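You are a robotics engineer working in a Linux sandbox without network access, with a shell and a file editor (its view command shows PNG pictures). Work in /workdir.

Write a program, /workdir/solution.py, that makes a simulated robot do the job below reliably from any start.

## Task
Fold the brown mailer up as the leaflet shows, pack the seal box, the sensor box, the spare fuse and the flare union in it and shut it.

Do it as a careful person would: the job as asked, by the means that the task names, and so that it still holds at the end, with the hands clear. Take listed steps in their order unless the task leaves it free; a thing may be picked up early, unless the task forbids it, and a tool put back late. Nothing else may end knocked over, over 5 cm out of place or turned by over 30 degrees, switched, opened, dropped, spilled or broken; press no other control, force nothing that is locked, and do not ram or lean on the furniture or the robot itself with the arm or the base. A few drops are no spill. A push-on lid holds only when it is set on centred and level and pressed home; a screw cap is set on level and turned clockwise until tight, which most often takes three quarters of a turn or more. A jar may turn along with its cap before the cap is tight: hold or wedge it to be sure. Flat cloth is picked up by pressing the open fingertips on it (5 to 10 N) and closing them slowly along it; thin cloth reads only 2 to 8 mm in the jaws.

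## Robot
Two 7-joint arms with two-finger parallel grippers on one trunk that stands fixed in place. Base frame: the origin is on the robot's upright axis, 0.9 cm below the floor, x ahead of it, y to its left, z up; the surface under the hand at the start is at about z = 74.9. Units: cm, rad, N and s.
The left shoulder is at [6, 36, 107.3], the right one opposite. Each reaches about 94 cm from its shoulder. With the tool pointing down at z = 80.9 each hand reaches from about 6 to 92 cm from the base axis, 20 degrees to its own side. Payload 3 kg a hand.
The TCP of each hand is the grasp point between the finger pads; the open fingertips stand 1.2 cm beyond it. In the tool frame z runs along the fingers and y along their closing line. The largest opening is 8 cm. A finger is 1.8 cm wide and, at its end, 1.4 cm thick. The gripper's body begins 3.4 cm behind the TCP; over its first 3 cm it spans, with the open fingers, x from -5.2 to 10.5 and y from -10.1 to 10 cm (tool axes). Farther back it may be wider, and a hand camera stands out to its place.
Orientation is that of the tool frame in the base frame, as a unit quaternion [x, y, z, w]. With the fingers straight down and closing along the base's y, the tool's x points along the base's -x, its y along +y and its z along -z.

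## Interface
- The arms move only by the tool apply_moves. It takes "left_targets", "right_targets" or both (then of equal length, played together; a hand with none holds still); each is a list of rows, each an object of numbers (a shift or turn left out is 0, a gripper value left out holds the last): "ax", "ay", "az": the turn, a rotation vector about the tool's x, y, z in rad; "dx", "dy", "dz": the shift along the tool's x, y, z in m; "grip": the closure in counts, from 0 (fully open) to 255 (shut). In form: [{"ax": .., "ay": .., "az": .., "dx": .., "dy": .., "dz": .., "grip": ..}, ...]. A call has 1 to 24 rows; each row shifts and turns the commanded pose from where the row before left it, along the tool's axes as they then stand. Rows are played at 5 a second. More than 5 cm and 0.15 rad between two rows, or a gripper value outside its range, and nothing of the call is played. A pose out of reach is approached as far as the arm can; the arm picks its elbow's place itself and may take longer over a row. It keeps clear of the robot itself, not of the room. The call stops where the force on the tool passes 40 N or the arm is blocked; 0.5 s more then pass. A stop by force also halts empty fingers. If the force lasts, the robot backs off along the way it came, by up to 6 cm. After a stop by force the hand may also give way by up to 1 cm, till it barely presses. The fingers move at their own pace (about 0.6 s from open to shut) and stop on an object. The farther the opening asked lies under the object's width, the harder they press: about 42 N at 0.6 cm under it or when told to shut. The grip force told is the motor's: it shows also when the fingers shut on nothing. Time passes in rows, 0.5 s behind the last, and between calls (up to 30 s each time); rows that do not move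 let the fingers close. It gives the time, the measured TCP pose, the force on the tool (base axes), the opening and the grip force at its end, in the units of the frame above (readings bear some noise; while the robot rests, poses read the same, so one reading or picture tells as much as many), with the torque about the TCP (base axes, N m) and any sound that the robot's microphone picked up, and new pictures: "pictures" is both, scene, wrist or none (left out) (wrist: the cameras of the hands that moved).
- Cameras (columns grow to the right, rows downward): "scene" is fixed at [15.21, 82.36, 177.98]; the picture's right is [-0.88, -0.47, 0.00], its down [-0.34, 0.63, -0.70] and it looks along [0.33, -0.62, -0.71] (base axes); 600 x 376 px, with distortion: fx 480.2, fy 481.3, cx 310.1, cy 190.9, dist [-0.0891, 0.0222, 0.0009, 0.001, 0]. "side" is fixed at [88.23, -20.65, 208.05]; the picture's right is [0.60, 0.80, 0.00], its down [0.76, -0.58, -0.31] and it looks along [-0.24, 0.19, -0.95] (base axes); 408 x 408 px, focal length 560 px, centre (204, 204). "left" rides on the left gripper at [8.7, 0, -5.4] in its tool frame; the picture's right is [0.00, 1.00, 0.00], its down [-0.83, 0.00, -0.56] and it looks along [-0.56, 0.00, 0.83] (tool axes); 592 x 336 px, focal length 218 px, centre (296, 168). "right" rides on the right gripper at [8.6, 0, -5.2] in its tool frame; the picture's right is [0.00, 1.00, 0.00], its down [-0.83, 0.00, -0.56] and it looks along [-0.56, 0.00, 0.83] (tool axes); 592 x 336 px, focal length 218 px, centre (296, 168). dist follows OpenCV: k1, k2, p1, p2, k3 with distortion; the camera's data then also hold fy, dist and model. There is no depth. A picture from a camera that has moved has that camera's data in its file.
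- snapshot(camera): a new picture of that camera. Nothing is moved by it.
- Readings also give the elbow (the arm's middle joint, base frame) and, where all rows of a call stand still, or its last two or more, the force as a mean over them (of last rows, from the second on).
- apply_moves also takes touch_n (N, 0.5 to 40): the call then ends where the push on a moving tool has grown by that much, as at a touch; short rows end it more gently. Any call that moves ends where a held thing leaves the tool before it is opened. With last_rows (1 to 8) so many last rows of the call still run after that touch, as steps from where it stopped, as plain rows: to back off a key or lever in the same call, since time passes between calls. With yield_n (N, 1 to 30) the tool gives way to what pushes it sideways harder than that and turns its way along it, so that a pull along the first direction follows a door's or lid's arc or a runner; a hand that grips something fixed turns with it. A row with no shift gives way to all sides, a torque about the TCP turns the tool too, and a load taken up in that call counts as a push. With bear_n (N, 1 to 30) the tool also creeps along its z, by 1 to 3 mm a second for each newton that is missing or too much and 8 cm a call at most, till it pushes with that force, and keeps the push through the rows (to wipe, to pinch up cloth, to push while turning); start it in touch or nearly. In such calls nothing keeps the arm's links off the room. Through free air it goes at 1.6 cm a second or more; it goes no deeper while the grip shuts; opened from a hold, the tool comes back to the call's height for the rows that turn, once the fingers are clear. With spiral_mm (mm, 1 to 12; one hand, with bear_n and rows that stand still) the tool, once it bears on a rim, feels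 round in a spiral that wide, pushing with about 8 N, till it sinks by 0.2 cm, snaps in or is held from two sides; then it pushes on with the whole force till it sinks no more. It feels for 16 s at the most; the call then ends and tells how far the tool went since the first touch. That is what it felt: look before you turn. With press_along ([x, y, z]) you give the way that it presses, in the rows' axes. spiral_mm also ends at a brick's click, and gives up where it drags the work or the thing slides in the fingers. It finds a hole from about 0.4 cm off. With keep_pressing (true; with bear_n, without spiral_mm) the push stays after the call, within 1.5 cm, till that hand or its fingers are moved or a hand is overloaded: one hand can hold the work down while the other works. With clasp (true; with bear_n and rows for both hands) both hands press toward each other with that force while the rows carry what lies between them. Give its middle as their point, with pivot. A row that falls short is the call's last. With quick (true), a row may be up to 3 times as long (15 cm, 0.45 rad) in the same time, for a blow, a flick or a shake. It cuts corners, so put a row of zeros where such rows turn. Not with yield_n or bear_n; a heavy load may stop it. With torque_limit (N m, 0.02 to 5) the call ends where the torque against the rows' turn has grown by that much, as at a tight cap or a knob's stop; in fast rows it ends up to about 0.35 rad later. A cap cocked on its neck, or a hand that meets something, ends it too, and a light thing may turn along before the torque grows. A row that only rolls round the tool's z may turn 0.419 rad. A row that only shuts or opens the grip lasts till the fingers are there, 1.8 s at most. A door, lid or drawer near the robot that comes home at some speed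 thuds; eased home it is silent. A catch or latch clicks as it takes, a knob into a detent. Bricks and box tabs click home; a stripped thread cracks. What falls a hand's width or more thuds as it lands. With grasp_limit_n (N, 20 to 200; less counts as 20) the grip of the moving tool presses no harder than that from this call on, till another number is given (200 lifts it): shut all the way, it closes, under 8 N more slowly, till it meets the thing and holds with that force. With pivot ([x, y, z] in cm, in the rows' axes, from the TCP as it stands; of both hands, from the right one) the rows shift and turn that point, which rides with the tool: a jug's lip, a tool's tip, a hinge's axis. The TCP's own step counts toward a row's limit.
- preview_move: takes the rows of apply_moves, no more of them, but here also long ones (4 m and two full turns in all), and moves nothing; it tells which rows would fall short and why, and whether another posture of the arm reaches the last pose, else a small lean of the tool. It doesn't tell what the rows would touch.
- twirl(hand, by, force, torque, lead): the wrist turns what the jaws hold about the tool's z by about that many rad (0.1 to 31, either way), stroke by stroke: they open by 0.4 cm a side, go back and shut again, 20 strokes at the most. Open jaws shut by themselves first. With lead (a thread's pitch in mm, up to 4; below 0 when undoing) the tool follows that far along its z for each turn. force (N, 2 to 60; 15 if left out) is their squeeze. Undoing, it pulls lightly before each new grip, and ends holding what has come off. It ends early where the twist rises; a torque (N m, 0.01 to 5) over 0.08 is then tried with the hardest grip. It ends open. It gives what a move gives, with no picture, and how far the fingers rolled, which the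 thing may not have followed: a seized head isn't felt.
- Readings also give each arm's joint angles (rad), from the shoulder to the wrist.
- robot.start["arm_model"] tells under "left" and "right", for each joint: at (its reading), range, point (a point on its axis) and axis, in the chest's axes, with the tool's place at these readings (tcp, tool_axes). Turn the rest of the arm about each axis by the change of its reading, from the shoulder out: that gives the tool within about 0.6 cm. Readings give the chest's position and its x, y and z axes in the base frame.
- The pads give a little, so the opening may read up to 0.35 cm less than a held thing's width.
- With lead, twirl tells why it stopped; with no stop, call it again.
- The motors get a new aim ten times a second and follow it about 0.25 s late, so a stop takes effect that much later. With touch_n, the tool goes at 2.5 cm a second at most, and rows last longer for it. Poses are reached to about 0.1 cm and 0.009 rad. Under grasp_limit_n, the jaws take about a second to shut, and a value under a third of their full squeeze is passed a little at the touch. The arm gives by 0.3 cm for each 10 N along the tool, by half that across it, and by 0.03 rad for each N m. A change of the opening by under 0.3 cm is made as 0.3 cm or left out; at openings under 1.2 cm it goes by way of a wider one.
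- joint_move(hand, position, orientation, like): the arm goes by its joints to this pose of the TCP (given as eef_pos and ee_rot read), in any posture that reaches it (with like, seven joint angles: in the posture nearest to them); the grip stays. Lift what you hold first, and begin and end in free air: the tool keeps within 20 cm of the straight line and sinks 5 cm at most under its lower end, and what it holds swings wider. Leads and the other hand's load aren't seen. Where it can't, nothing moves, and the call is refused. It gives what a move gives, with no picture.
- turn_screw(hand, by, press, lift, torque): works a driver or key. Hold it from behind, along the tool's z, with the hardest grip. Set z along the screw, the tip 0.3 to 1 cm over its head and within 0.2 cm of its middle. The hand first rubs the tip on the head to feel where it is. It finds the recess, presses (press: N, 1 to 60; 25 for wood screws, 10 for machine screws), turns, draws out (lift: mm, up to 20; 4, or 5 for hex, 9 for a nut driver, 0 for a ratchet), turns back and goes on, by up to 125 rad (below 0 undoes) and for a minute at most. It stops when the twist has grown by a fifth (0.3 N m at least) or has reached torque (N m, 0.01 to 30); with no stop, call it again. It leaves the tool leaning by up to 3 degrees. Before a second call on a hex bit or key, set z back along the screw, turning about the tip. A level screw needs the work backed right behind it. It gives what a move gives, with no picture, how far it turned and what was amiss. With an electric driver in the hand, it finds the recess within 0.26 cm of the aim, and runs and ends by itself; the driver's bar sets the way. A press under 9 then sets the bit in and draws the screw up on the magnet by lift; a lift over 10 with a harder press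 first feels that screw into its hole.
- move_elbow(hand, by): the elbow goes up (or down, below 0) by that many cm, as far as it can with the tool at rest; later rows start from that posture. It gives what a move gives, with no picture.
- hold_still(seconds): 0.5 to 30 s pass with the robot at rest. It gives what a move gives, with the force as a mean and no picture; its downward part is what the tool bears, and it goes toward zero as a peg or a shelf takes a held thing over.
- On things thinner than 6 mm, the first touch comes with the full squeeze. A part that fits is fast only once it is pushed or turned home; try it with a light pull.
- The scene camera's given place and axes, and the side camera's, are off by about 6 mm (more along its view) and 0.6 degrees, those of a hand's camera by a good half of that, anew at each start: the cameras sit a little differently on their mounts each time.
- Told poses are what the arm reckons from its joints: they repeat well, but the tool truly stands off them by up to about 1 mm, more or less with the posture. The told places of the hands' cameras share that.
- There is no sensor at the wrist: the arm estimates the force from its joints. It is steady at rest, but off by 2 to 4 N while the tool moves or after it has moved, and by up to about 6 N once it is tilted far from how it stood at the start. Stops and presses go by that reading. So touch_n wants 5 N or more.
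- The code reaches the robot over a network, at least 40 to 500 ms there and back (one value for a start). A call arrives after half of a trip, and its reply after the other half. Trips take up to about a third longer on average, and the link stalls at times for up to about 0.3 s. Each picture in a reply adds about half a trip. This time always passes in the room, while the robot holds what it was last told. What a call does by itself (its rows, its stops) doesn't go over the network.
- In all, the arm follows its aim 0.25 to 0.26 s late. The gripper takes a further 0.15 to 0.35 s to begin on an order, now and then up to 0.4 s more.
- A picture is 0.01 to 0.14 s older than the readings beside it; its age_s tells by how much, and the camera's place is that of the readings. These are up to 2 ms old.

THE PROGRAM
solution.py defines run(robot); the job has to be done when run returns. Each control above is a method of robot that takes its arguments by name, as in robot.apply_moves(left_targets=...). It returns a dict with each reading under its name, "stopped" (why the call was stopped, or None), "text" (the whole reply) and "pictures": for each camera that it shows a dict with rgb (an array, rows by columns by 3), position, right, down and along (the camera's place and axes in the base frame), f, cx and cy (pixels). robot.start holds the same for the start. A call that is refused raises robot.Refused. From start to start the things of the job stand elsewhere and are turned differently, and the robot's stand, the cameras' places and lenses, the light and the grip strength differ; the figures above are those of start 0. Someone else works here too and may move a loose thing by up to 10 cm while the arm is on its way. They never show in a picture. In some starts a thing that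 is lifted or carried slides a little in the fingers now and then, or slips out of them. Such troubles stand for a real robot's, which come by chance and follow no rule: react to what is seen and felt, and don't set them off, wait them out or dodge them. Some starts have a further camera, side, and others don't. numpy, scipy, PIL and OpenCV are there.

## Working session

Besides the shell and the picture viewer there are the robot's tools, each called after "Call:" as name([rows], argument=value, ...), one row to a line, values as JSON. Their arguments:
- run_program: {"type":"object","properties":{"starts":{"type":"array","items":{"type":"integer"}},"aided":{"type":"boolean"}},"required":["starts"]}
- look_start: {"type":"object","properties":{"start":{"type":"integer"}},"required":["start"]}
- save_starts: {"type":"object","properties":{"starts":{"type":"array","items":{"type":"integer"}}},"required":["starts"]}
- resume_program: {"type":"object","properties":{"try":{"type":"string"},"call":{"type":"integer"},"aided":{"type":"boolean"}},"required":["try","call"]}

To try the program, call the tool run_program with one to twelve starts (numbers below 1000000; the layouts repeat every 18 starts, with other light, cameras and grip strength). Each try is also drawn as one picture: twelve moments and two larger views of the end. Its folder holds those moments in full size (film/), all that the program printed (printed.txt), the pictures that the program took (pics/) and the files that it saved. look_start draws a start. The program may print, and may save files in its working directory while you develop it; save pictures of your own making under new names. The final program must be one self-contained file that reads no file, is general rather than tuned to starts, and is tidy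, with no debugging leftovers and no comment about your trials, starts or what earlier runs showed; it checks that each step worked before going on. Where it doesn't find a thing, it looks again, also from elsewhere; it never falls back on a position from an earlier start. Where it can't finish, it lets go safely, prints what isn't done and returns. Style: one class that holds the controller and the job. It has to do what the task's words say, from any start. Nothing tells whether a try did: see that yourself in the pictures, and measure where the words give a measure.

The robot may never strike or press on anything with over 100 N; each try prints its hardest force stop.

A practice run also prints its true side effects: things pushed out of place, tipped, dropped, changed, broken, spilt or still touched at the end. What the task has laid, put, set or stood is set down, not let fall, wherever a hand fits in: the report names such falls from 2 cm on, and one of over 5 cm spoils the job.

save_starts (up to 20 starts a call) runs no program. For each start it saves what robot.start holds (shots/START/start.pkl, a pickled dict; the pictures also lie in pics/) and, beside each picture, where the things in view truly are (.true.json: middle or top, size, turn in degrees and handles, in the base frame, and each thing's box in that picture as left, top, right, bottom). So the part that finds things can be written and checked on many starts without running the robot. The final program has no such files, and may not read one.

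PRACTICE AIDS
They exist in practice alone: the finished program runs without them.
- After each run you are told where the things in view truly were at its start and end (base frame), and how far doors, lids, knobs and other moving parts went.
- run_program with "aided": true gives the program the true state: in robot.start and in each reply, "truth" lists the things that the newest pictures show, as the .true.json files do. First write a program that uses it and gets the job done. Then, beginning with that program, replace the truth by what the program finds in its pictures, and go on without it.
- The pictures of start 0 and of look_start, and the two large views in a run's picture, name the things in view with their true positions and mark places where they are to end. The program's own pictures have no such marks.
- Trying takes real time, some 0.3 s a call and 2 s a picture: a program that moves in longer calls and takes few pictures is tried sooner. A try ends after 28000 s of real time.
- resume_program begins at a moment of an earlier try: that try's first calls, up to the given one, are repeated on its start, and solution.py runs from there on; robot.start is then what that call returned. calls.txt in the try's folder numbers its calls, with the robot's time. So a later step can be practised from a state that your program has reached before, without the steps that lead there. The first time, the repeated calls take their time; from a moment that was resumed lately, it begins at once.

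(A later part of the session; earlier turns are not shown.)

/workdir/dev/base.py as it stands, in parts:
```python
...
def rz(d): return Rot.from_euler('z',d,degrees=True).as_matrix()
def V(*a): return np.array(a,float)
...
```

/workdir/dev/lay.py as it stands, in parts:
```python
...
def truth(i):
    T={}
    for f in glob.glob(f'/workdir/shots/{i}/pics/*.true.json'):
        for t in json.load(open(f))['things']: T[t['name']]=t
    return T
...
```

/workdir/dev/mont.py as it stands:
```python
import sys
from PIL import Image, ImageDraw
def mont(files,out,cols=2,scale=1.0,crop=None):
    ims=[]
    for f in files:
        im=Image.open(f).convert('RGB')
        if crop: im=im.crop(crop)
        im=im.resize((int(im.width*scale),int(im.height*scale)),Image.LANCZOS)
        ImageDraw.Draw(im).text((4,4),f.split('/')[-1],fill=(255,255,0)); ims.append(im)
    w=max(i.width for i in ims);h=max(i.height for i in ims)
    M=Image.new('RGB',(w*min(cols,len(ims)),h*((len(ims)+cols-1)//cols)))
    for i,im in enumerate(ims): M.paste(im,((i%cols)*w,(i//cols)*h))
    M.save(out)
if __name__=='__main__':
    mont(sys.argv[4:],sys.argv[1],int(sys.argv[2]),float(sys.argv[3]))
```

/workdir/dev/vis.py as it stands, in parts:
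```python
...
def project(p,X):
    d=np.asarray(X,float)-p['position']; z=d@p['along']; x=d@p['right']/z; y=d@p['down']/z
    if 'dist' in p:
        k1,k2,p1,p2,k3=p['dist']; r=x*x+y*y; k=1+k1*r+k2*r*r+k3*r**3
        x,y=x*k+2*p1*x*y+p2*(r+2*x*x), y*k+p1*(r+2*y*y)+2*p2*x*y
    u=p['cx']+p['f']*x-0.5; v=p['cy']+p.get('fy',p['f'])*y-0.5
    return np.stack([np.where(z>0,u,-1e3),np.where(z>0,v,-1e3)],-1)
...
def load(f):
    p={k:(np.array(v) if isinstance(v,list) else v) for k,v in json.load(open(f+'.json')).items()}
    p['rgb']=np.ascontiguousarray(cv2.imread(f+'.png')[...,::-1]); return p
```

View /workdir/v/a.png

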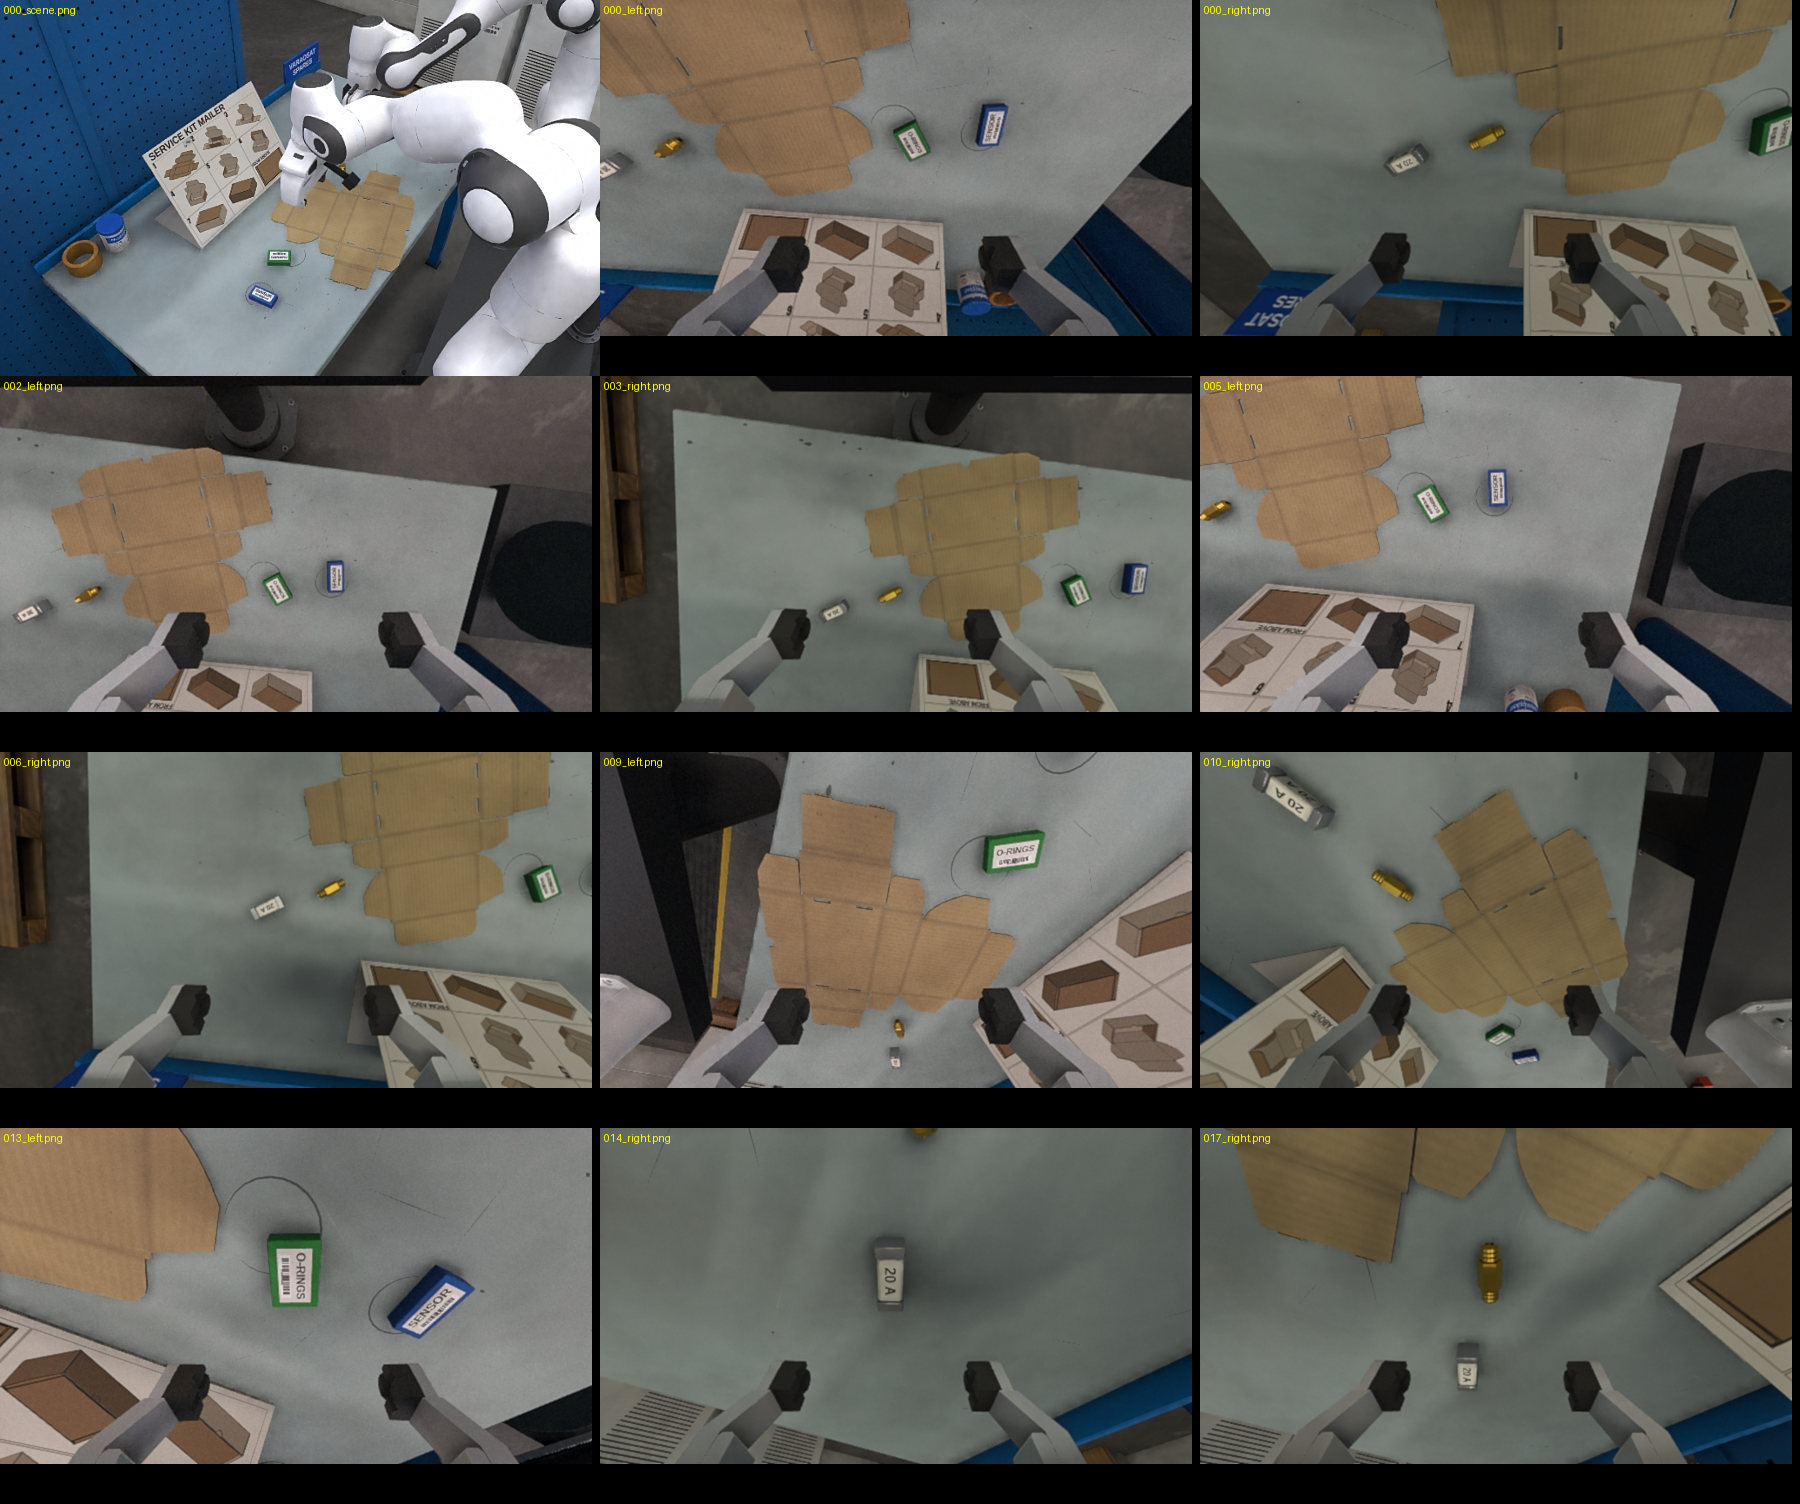

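```bash
cd /workdir; python dev/mont.py v/a.png 4 0.8 $(for s in 1 2 4 5 6 8 9 10 13 16 17; do ls runs/035_start$s/pics/00{2,3}*.png; done)
```

```text
(no output)
```

View /workdir/v/a.png

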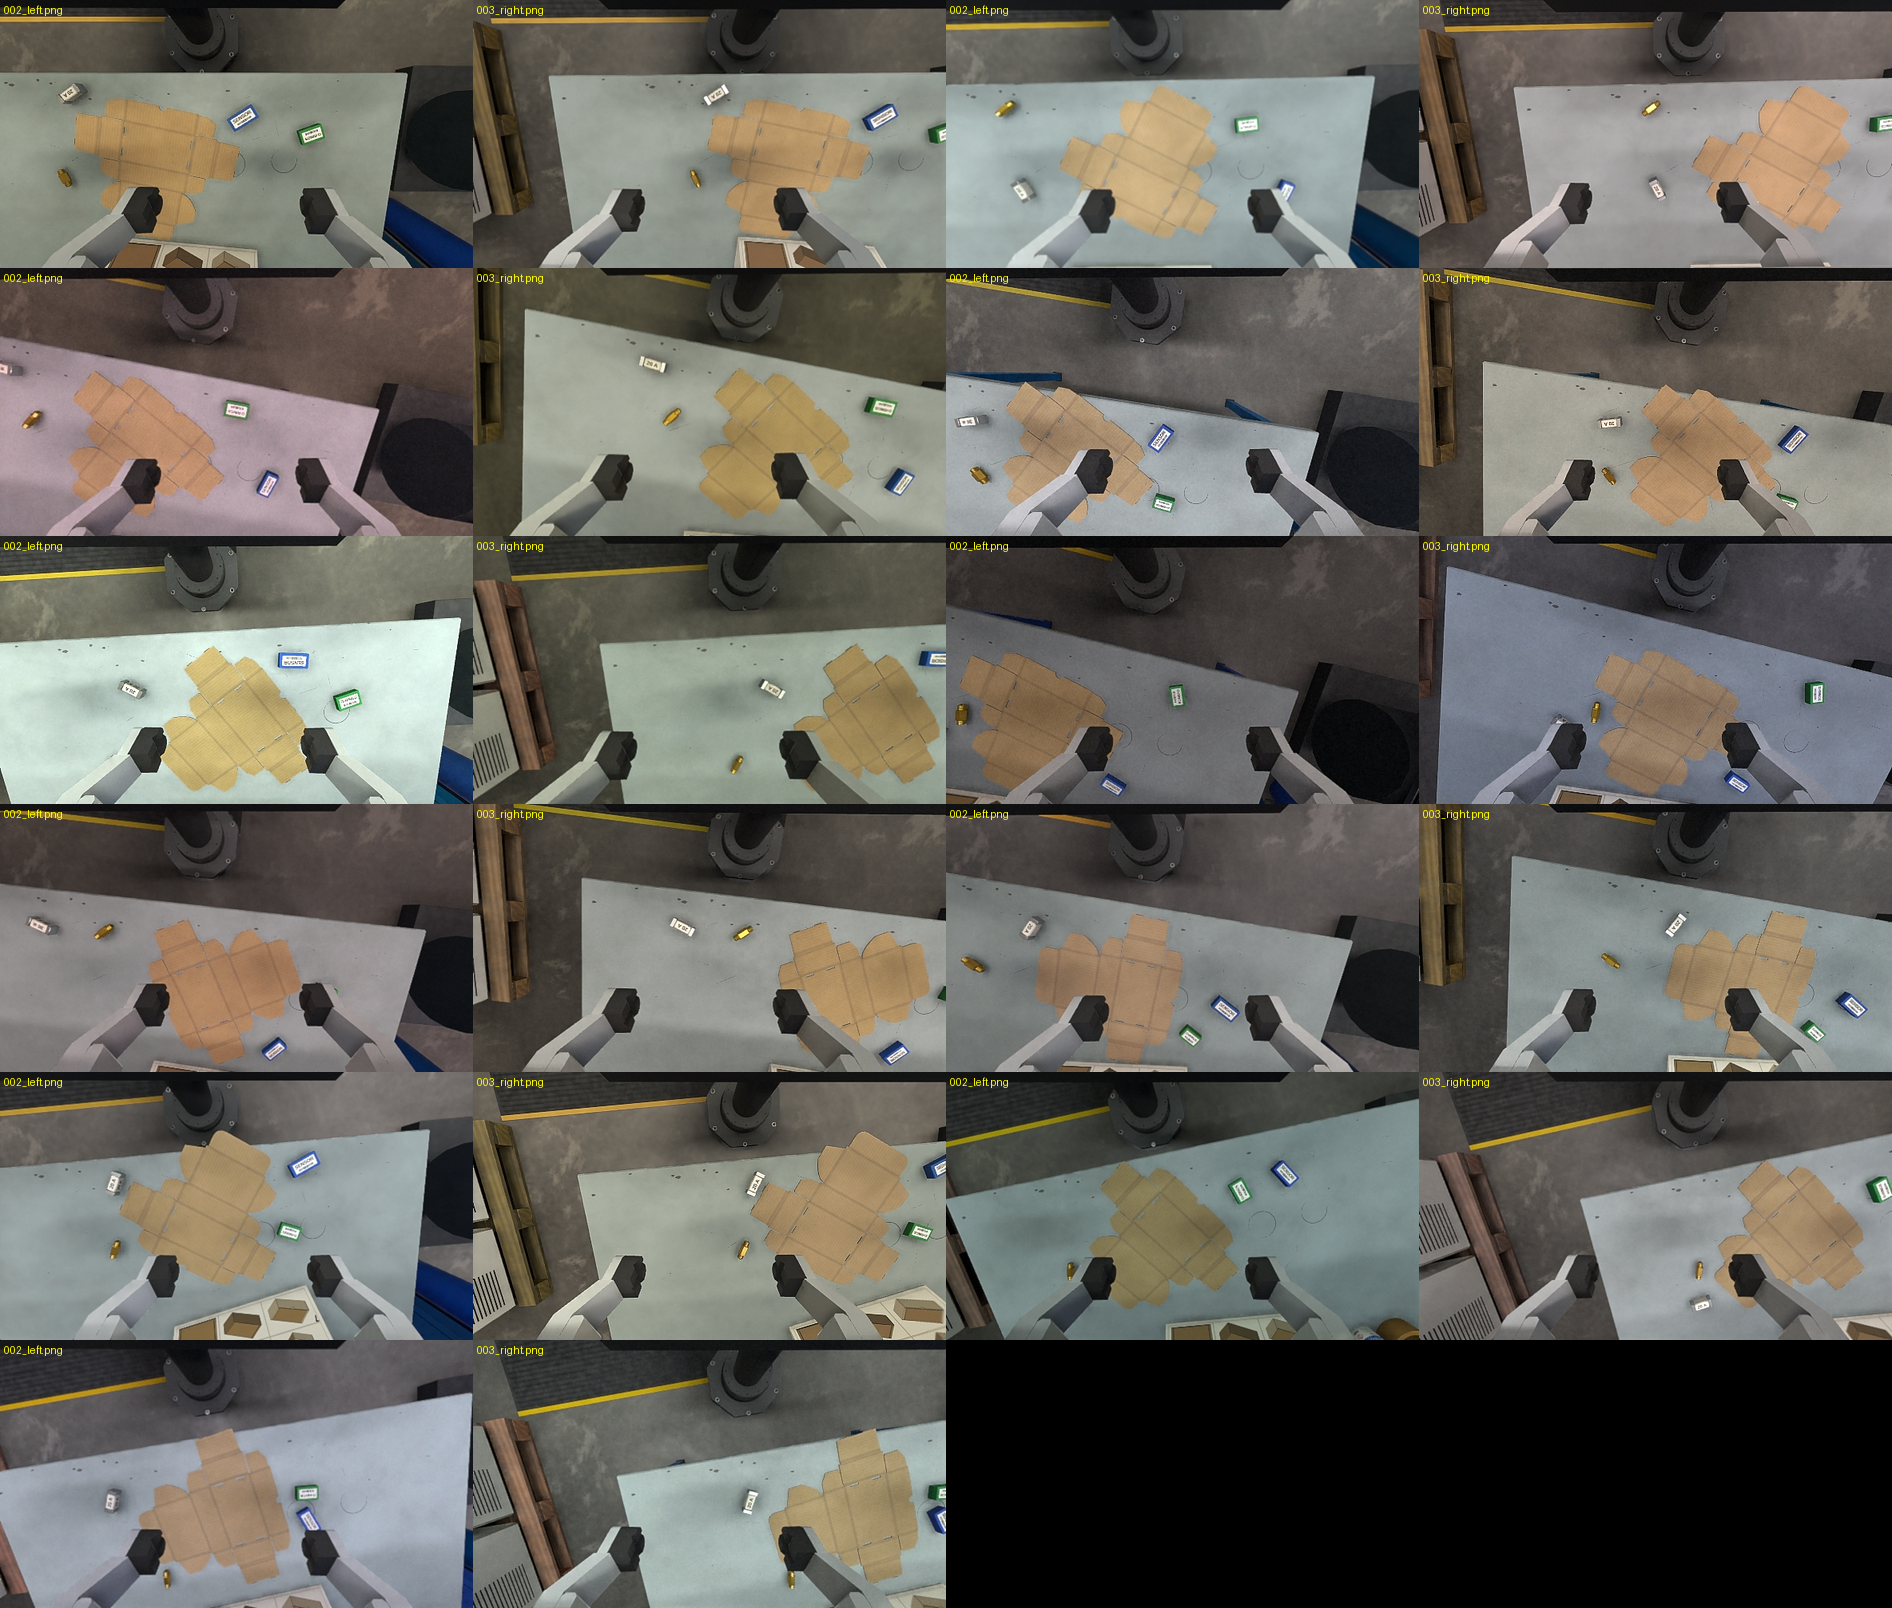

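```bash
cd /workdir; ls runs/021_start3/pics/*{left,right}.png | xargs -n1 basename | tr '\n' ' '; echo; ls runs/032_start3/pics/*{left,right}.png | xargs -n1 basename| tr '\n' ' '; echo; ls runs/034_start3/pics/*{left,right}.png | xargs -n1 basename| tr '\n' ' '; python - <<'E'
import cv2,numpy as np
im=cv2.imread('/workdir/shots/0/pics/000_scene.png')
H=cv2.getPerspectiveTransform(np.float32([(143,155),(251,83),(287,168),(202,248)]),np.float32([(0,0),(600,0),(600,480),(0,480)]))
cv2.imwrite('/workdir/v/b.png',cv2.warpPerspective(im,H,(600,480),flags=cv2.INTER_CUBIC))
E
```

```text
000_left.png 000_right.png 029_left.png 041_left.png 044_left.png 046_left.png 052_left.png 068_right.png 075_right.png 076_left.png 079_right.png 080_left.png 082_right.png 083_left.png 085_right.png 086_left.png 089_right.png 090_left.png 097_left.png 
167_left.png 171_right.png 174_right.png 176_right.png 179_right.png 181_right.png 183_right.png 185_right.png 189_right.png 203_left.png 204_right.png 210_left.png 211_right.png 214_left.png 215_right.png 219_left.png 220_right.png 226_left.png 227_right.png 229_left.png 230_right.png 233_left.png 234_right.png 236_left.png 237_right.png 239_left.png 240_right.png 243_left.png 245_left.png 247_left.png 249_left.png 252_left.png 254_left.png 258_left.png 
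260_left.png 276_left.png 279_left.png 282_left.png 285_left.png 288_left.png 291_left.png 296_left.png 311_right.png 314_right.png 317_right.png 320_right.png 323_right.png 326_right.png 331_right.png 341_left.png 348_right.png 351_right.png 357_right.png 364_right.png 367_right.png 370_right.png 373_right.png 376_right.png 379_right.png 382_right.png 386_right.png 391_right.png 
```

View /workdir/v/b.png

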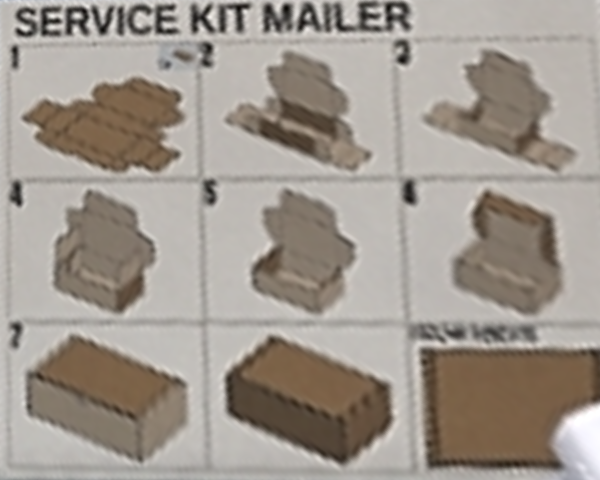

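```bash
cd /workdir; python dev/mont.py v/a.png 3 1.0 runs/021_start3/pics/{029_left,052_left,068_right,097_left}.png runs/032_start3/pics/{189_right,203_left,210_left,219_left,258_left}.png runs/034_start3/pics/{296_left,357_right,391_right}.png
```

```text
(no output)
```

View /workdir/v/a.png

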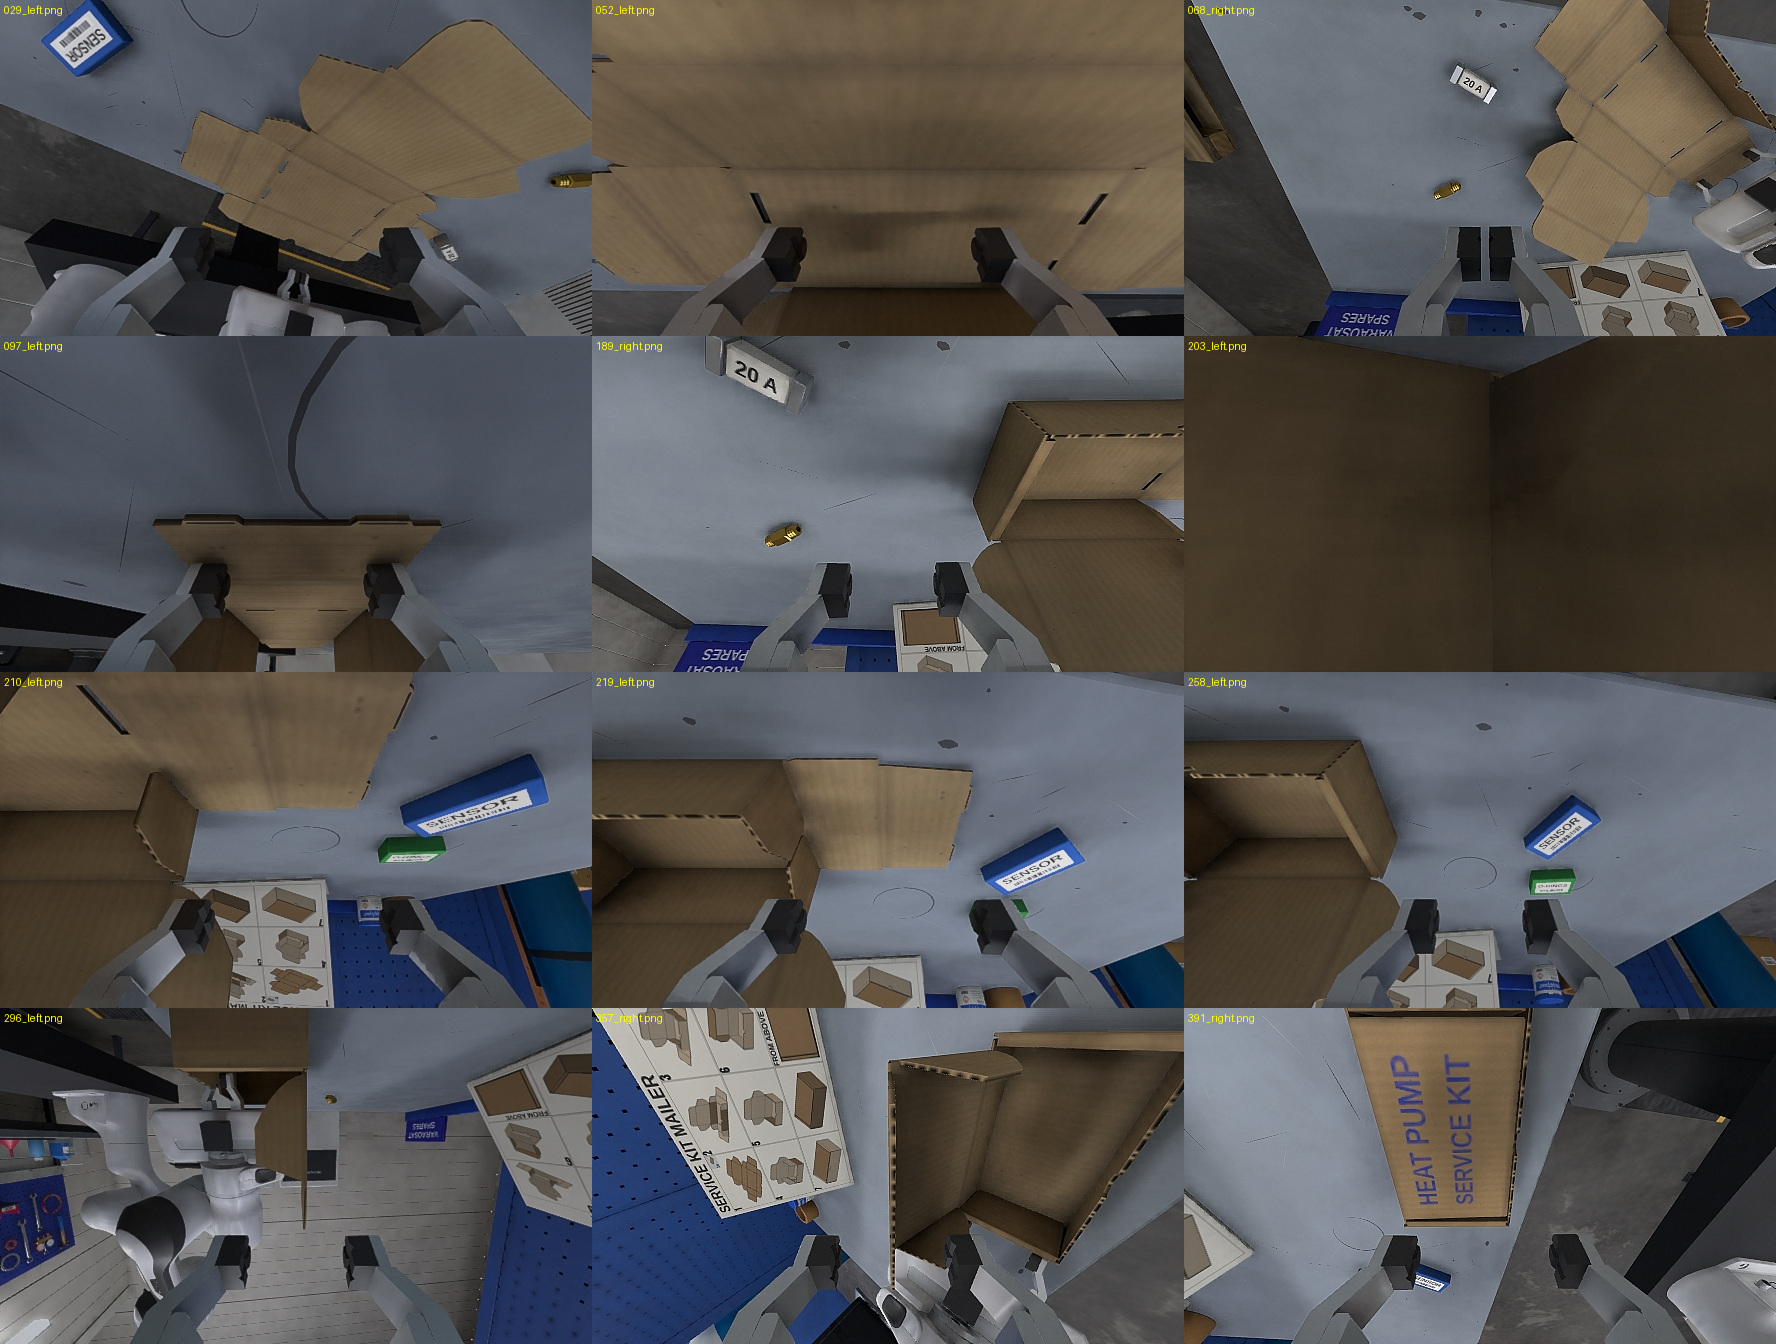

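```bash
cd /workdir/dev; cat > t2.py <<'E'
from vis import *
import glob
from lay import truth
from base import rz,V
np.set_printoptions(precision=2,suppress=True,linewidth=200)
def chroma(rgb):
    L=np.log(cv2.GaussianBlur(rgb.astype(np.float32),(0,0),.7)+6)
    return np.dstack([L[...,0]-L[...,2],L[...,1]-(L[...,0]+L[...,2])/2,L.mean(-1)])
ims=[]
for s in (0,1,2,4,5,6,8,9,10,13,16,17):
    T=truth(s); m=T['brown mailer']
    for f in ('002_left','003_right'):
        p=load(f'../runs/035_start{s}/pics/{f}'); C=chroma(p['rgb'])
        X=np.array([V(*m['centre'])+rz(m['yaw'])@V(x,y,0) for x in range(-7,8,2) for y in range(-9,25,2)])
        def at(X):
            uv=project(p,X).round().astype(int); ok=(uv>=0).all(1)&(uv<[592,336]).all(1); return C[uv[ok,1],uv[ok,0]]
        card=np.median(at(X),0)
        tb=at(np.array([V(*m['centre'])+V(x,y,0) for x in range(-2,18,2) for y in list(range(-45,-25))+list(range(25,45))])); t=np.median(tb,0)
        it=''
        for n in ('flare union',):
            if n in T:
                a=at(np.array([V(*T[n]['centre'])+rz(T[n]['yaw'])@V(x,y,0) for x in np.arange(-2,2.1,.3) for y in (-.3,0,.3)]))
                if len(a): it=np.percentile(a-t,[20,50,80],axis=0)[:,:2].T.ravel()
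        print(s,f[4],t,'sd',1.48*np.median(abs(tb-t),0),'card',card-t,'floor',np.median(C[25:60,150:450].reshape(-1,3),0)-t,it)
        if s in (4,6,8,9): ims.append(np.clip((C[...,0]-t[0])*200+50,0,255).astype(np.uint8))
for f in ('021_start3/pics/029_left','032_start3/pics/189_right','034_start3/pics/357_right','034_start3/pics/391_right'):
    C=chroma(load('../runs/'+f)['rgb']); ims.append(np.clip((C[...,0]+.2)*200+50,0,255).astype(np.uint8))
cv2.imwrite('../v/a.png',cv2.resize(np.vstack([np.hstack(ims[i:i+4]) for i in (0,4,8)]),None,fx=.75,fy=.75,interpolation=cv2.INTER_AREA))
E
python t2.py
```

```text
0 l [0.01 0.01 4.99] sd [0.01 0.01 0.07] card [ 0.49  0.02 -0.22] floor [ 0.1  -0.03 -0.8 ] [0.96 1.11 1.21 0.22 0.26 0.29]
0 r [0.01 0.05 4.89] sd [0.01 0.   0.03] card [ 0.52  0.06 -0.26] floor [ 0.09 -0.02 -0.73] [0.96 1.05 1.1  0.25 0.3  0.31]
1 l [0.06 0.07 4.94] sd [0.01 0.01 0.1 ] card [ 0.59  0.03 -0.07] floor [ 0.13 -0.04 -0.74] [1.12 1.29 1.31 0.28 0.33 0.35]
1 r [0.02 0.05 5.03] sd [0.01 0.   0.08] card [ 0.53  0.02 -0.07] floor [ 0.12 -0.03 -0.72] [0.89 1.03 1.07 0.21 0.24 0.27]
2 l [-0.07  0.04  5.15] sd [0.02 0.   0.09] card [0.5  0.03 0.  ] floor [ 0.12 -0.02 -0.64] [0.92 1.17 1.21 0.28 0.34 0.36]
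2 r [ 0.01 -0.01  5.1 ] sd [0.01 0.   0.05] card [0.47 0.02 0.02] floor [ 0.12 -0.02 -0.57] [0.35 0.47 1.   0.19 0.23 0.27]
4 l [ 0.07 -0.09  5.12] sd [0.01 0.01 0.05] card [ 0.45  0.06 -0.15] floor [ 0.18  0.03 -0.83] [0.76 0.99 1.1  0.22 0.26 0.3 ]
4 r [0.06 0.06 5.08] sd [0.   0.   0.07] card [ 0.56  0.09 -0.17] floor [ 0.21  0.03 -0.87] [1.06 1.2  1.32 0.3  0.35 0.39]
5 l [-0.05  0.01  5.16] sd [0.01 0.01 0.04] card [ 0.45  0.01 -0.19] floor [ 0.11 -0.02 -0.83] [1.12 1.16 1.24 0.27 0.29 0.32]
5 r [0.07 0.03 5.07] sd [0.01 0.01 0.06] card [ 0.45  0.01 -0.14] floor [ 0.11 -0.02 -0.79] [0.89 1.12 1.27 0.19 0.24 0.29]
6 l [-0.05  0.06  5.39] sd [0.01 0.01 0.07] card [ 0.57  0.09 -0.26] floor [ 0.16 -0.   -0.79] [ 0.06  0.06  0.07 -0.01 -0.   -0.  ]
6 r [0.01 0.08 5.1 ] sd [0.01 0.   0.03] card [ 0.56  0.04 -0.27] floor [ 0.14 -0.01 -0.97] [0.91 1.09 1.24 0.24 0.3  0.36]
8 l [-0.02 -0.01  4.73] sd [0.01 0.01 0.04] card [ 0.55  0.06 -0.06] floor [ 0.13 -0.02 -0.73] [1.24 1.35 1.43 0.4  0.42 0.46]
8 r [-0.17 -0.03  4.9 ] sd [0.02 0.01 0.06] card [ 0.55  0.04 -0.07] floor [ 0.13 -0.02 -0.71] [1.22 1.34 1.42 0.34 0.39 0.43]
9 l [ 0.03 -0.02  4.99] sd [0.01 0.01 0.13] card [ 0.54  0.03 -0.08] floor [ 0.13 -0.02 -0.78] [1.02 1.31 1.39 0.31 0.39 0.41]
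9 r [0.02 0.02 5.07] sd [0.01 0.   0.08] card [ 0.52  0.05 -0.13] floor [ 0.13 -0.01 -0.84] [0.7  0.75 1.16 0.29 0.31 0.39]
10 l [-0.02  0.02  4.86] sd [0.02 0.01 0.1 ] card [ 0.46 -0.    0.03] floor [ 0.1  -0.04 -0.6 ] [0.67 0.9  1.05 0.14 0.2  0.25]
10 r [-0.07  0.03  5.  ] sd [0.01 0.01 0.05] card [ 0.5   0.02 -0.06] floor [ 0.11 -0.04 -0.74] [1.03 1.19 1.25 0.26 0.33 0.35]
13 l [-0.07  0.03  5.06] sd [0.01 0.   0.05] card [ 0.52  0.04 -0.09] floor [ 0.13 -0.04 -0.54] [0.58 0.86 1.17 0.11 0.21 0.28]
13 r [0.04 0.06 5.05] sd [0.   0.   0.04] card [ 0.43  0.   -0.09] floor [ 0.1  -0.04 -0.66] [0.7  0.75 0.8  0.14 0.16 0.17]
16 l [-0.12  0.07  4.89] sd [0.01 0.01 0.08] card [ 0.54  0.06 -0.16] floor [ 0.15 -0.01 -0.84] [0.87 1.26 1.37 0.17 0.29 0.32]
16 r [-0.04  0.01  5.08] sd [0.01 0.   0.08] card [ 0.46  0.03 -0.15] floor [ 0.09 -0.02 -1.  ] [0.74 0.88 0.97 0.14 0.18 0.21]
17 l [-0.11 -0.01  5.15] sd [0.02 0.01 0.11] card [ 0.47  0.02 -0.19] floor [ 0.1  -0.03 -0.84] [0.78 1.12 1.22 0.16 0.26 0.3 ]
17 r [-0.07  0.06  5.21] sd [0.01 0.   0.04] card [ 0.48  0.04 -0.26] floor [ 0.06 -0.03 -1.13] [0.81 1.08 1.16 0.21 0.31 0.35]
```

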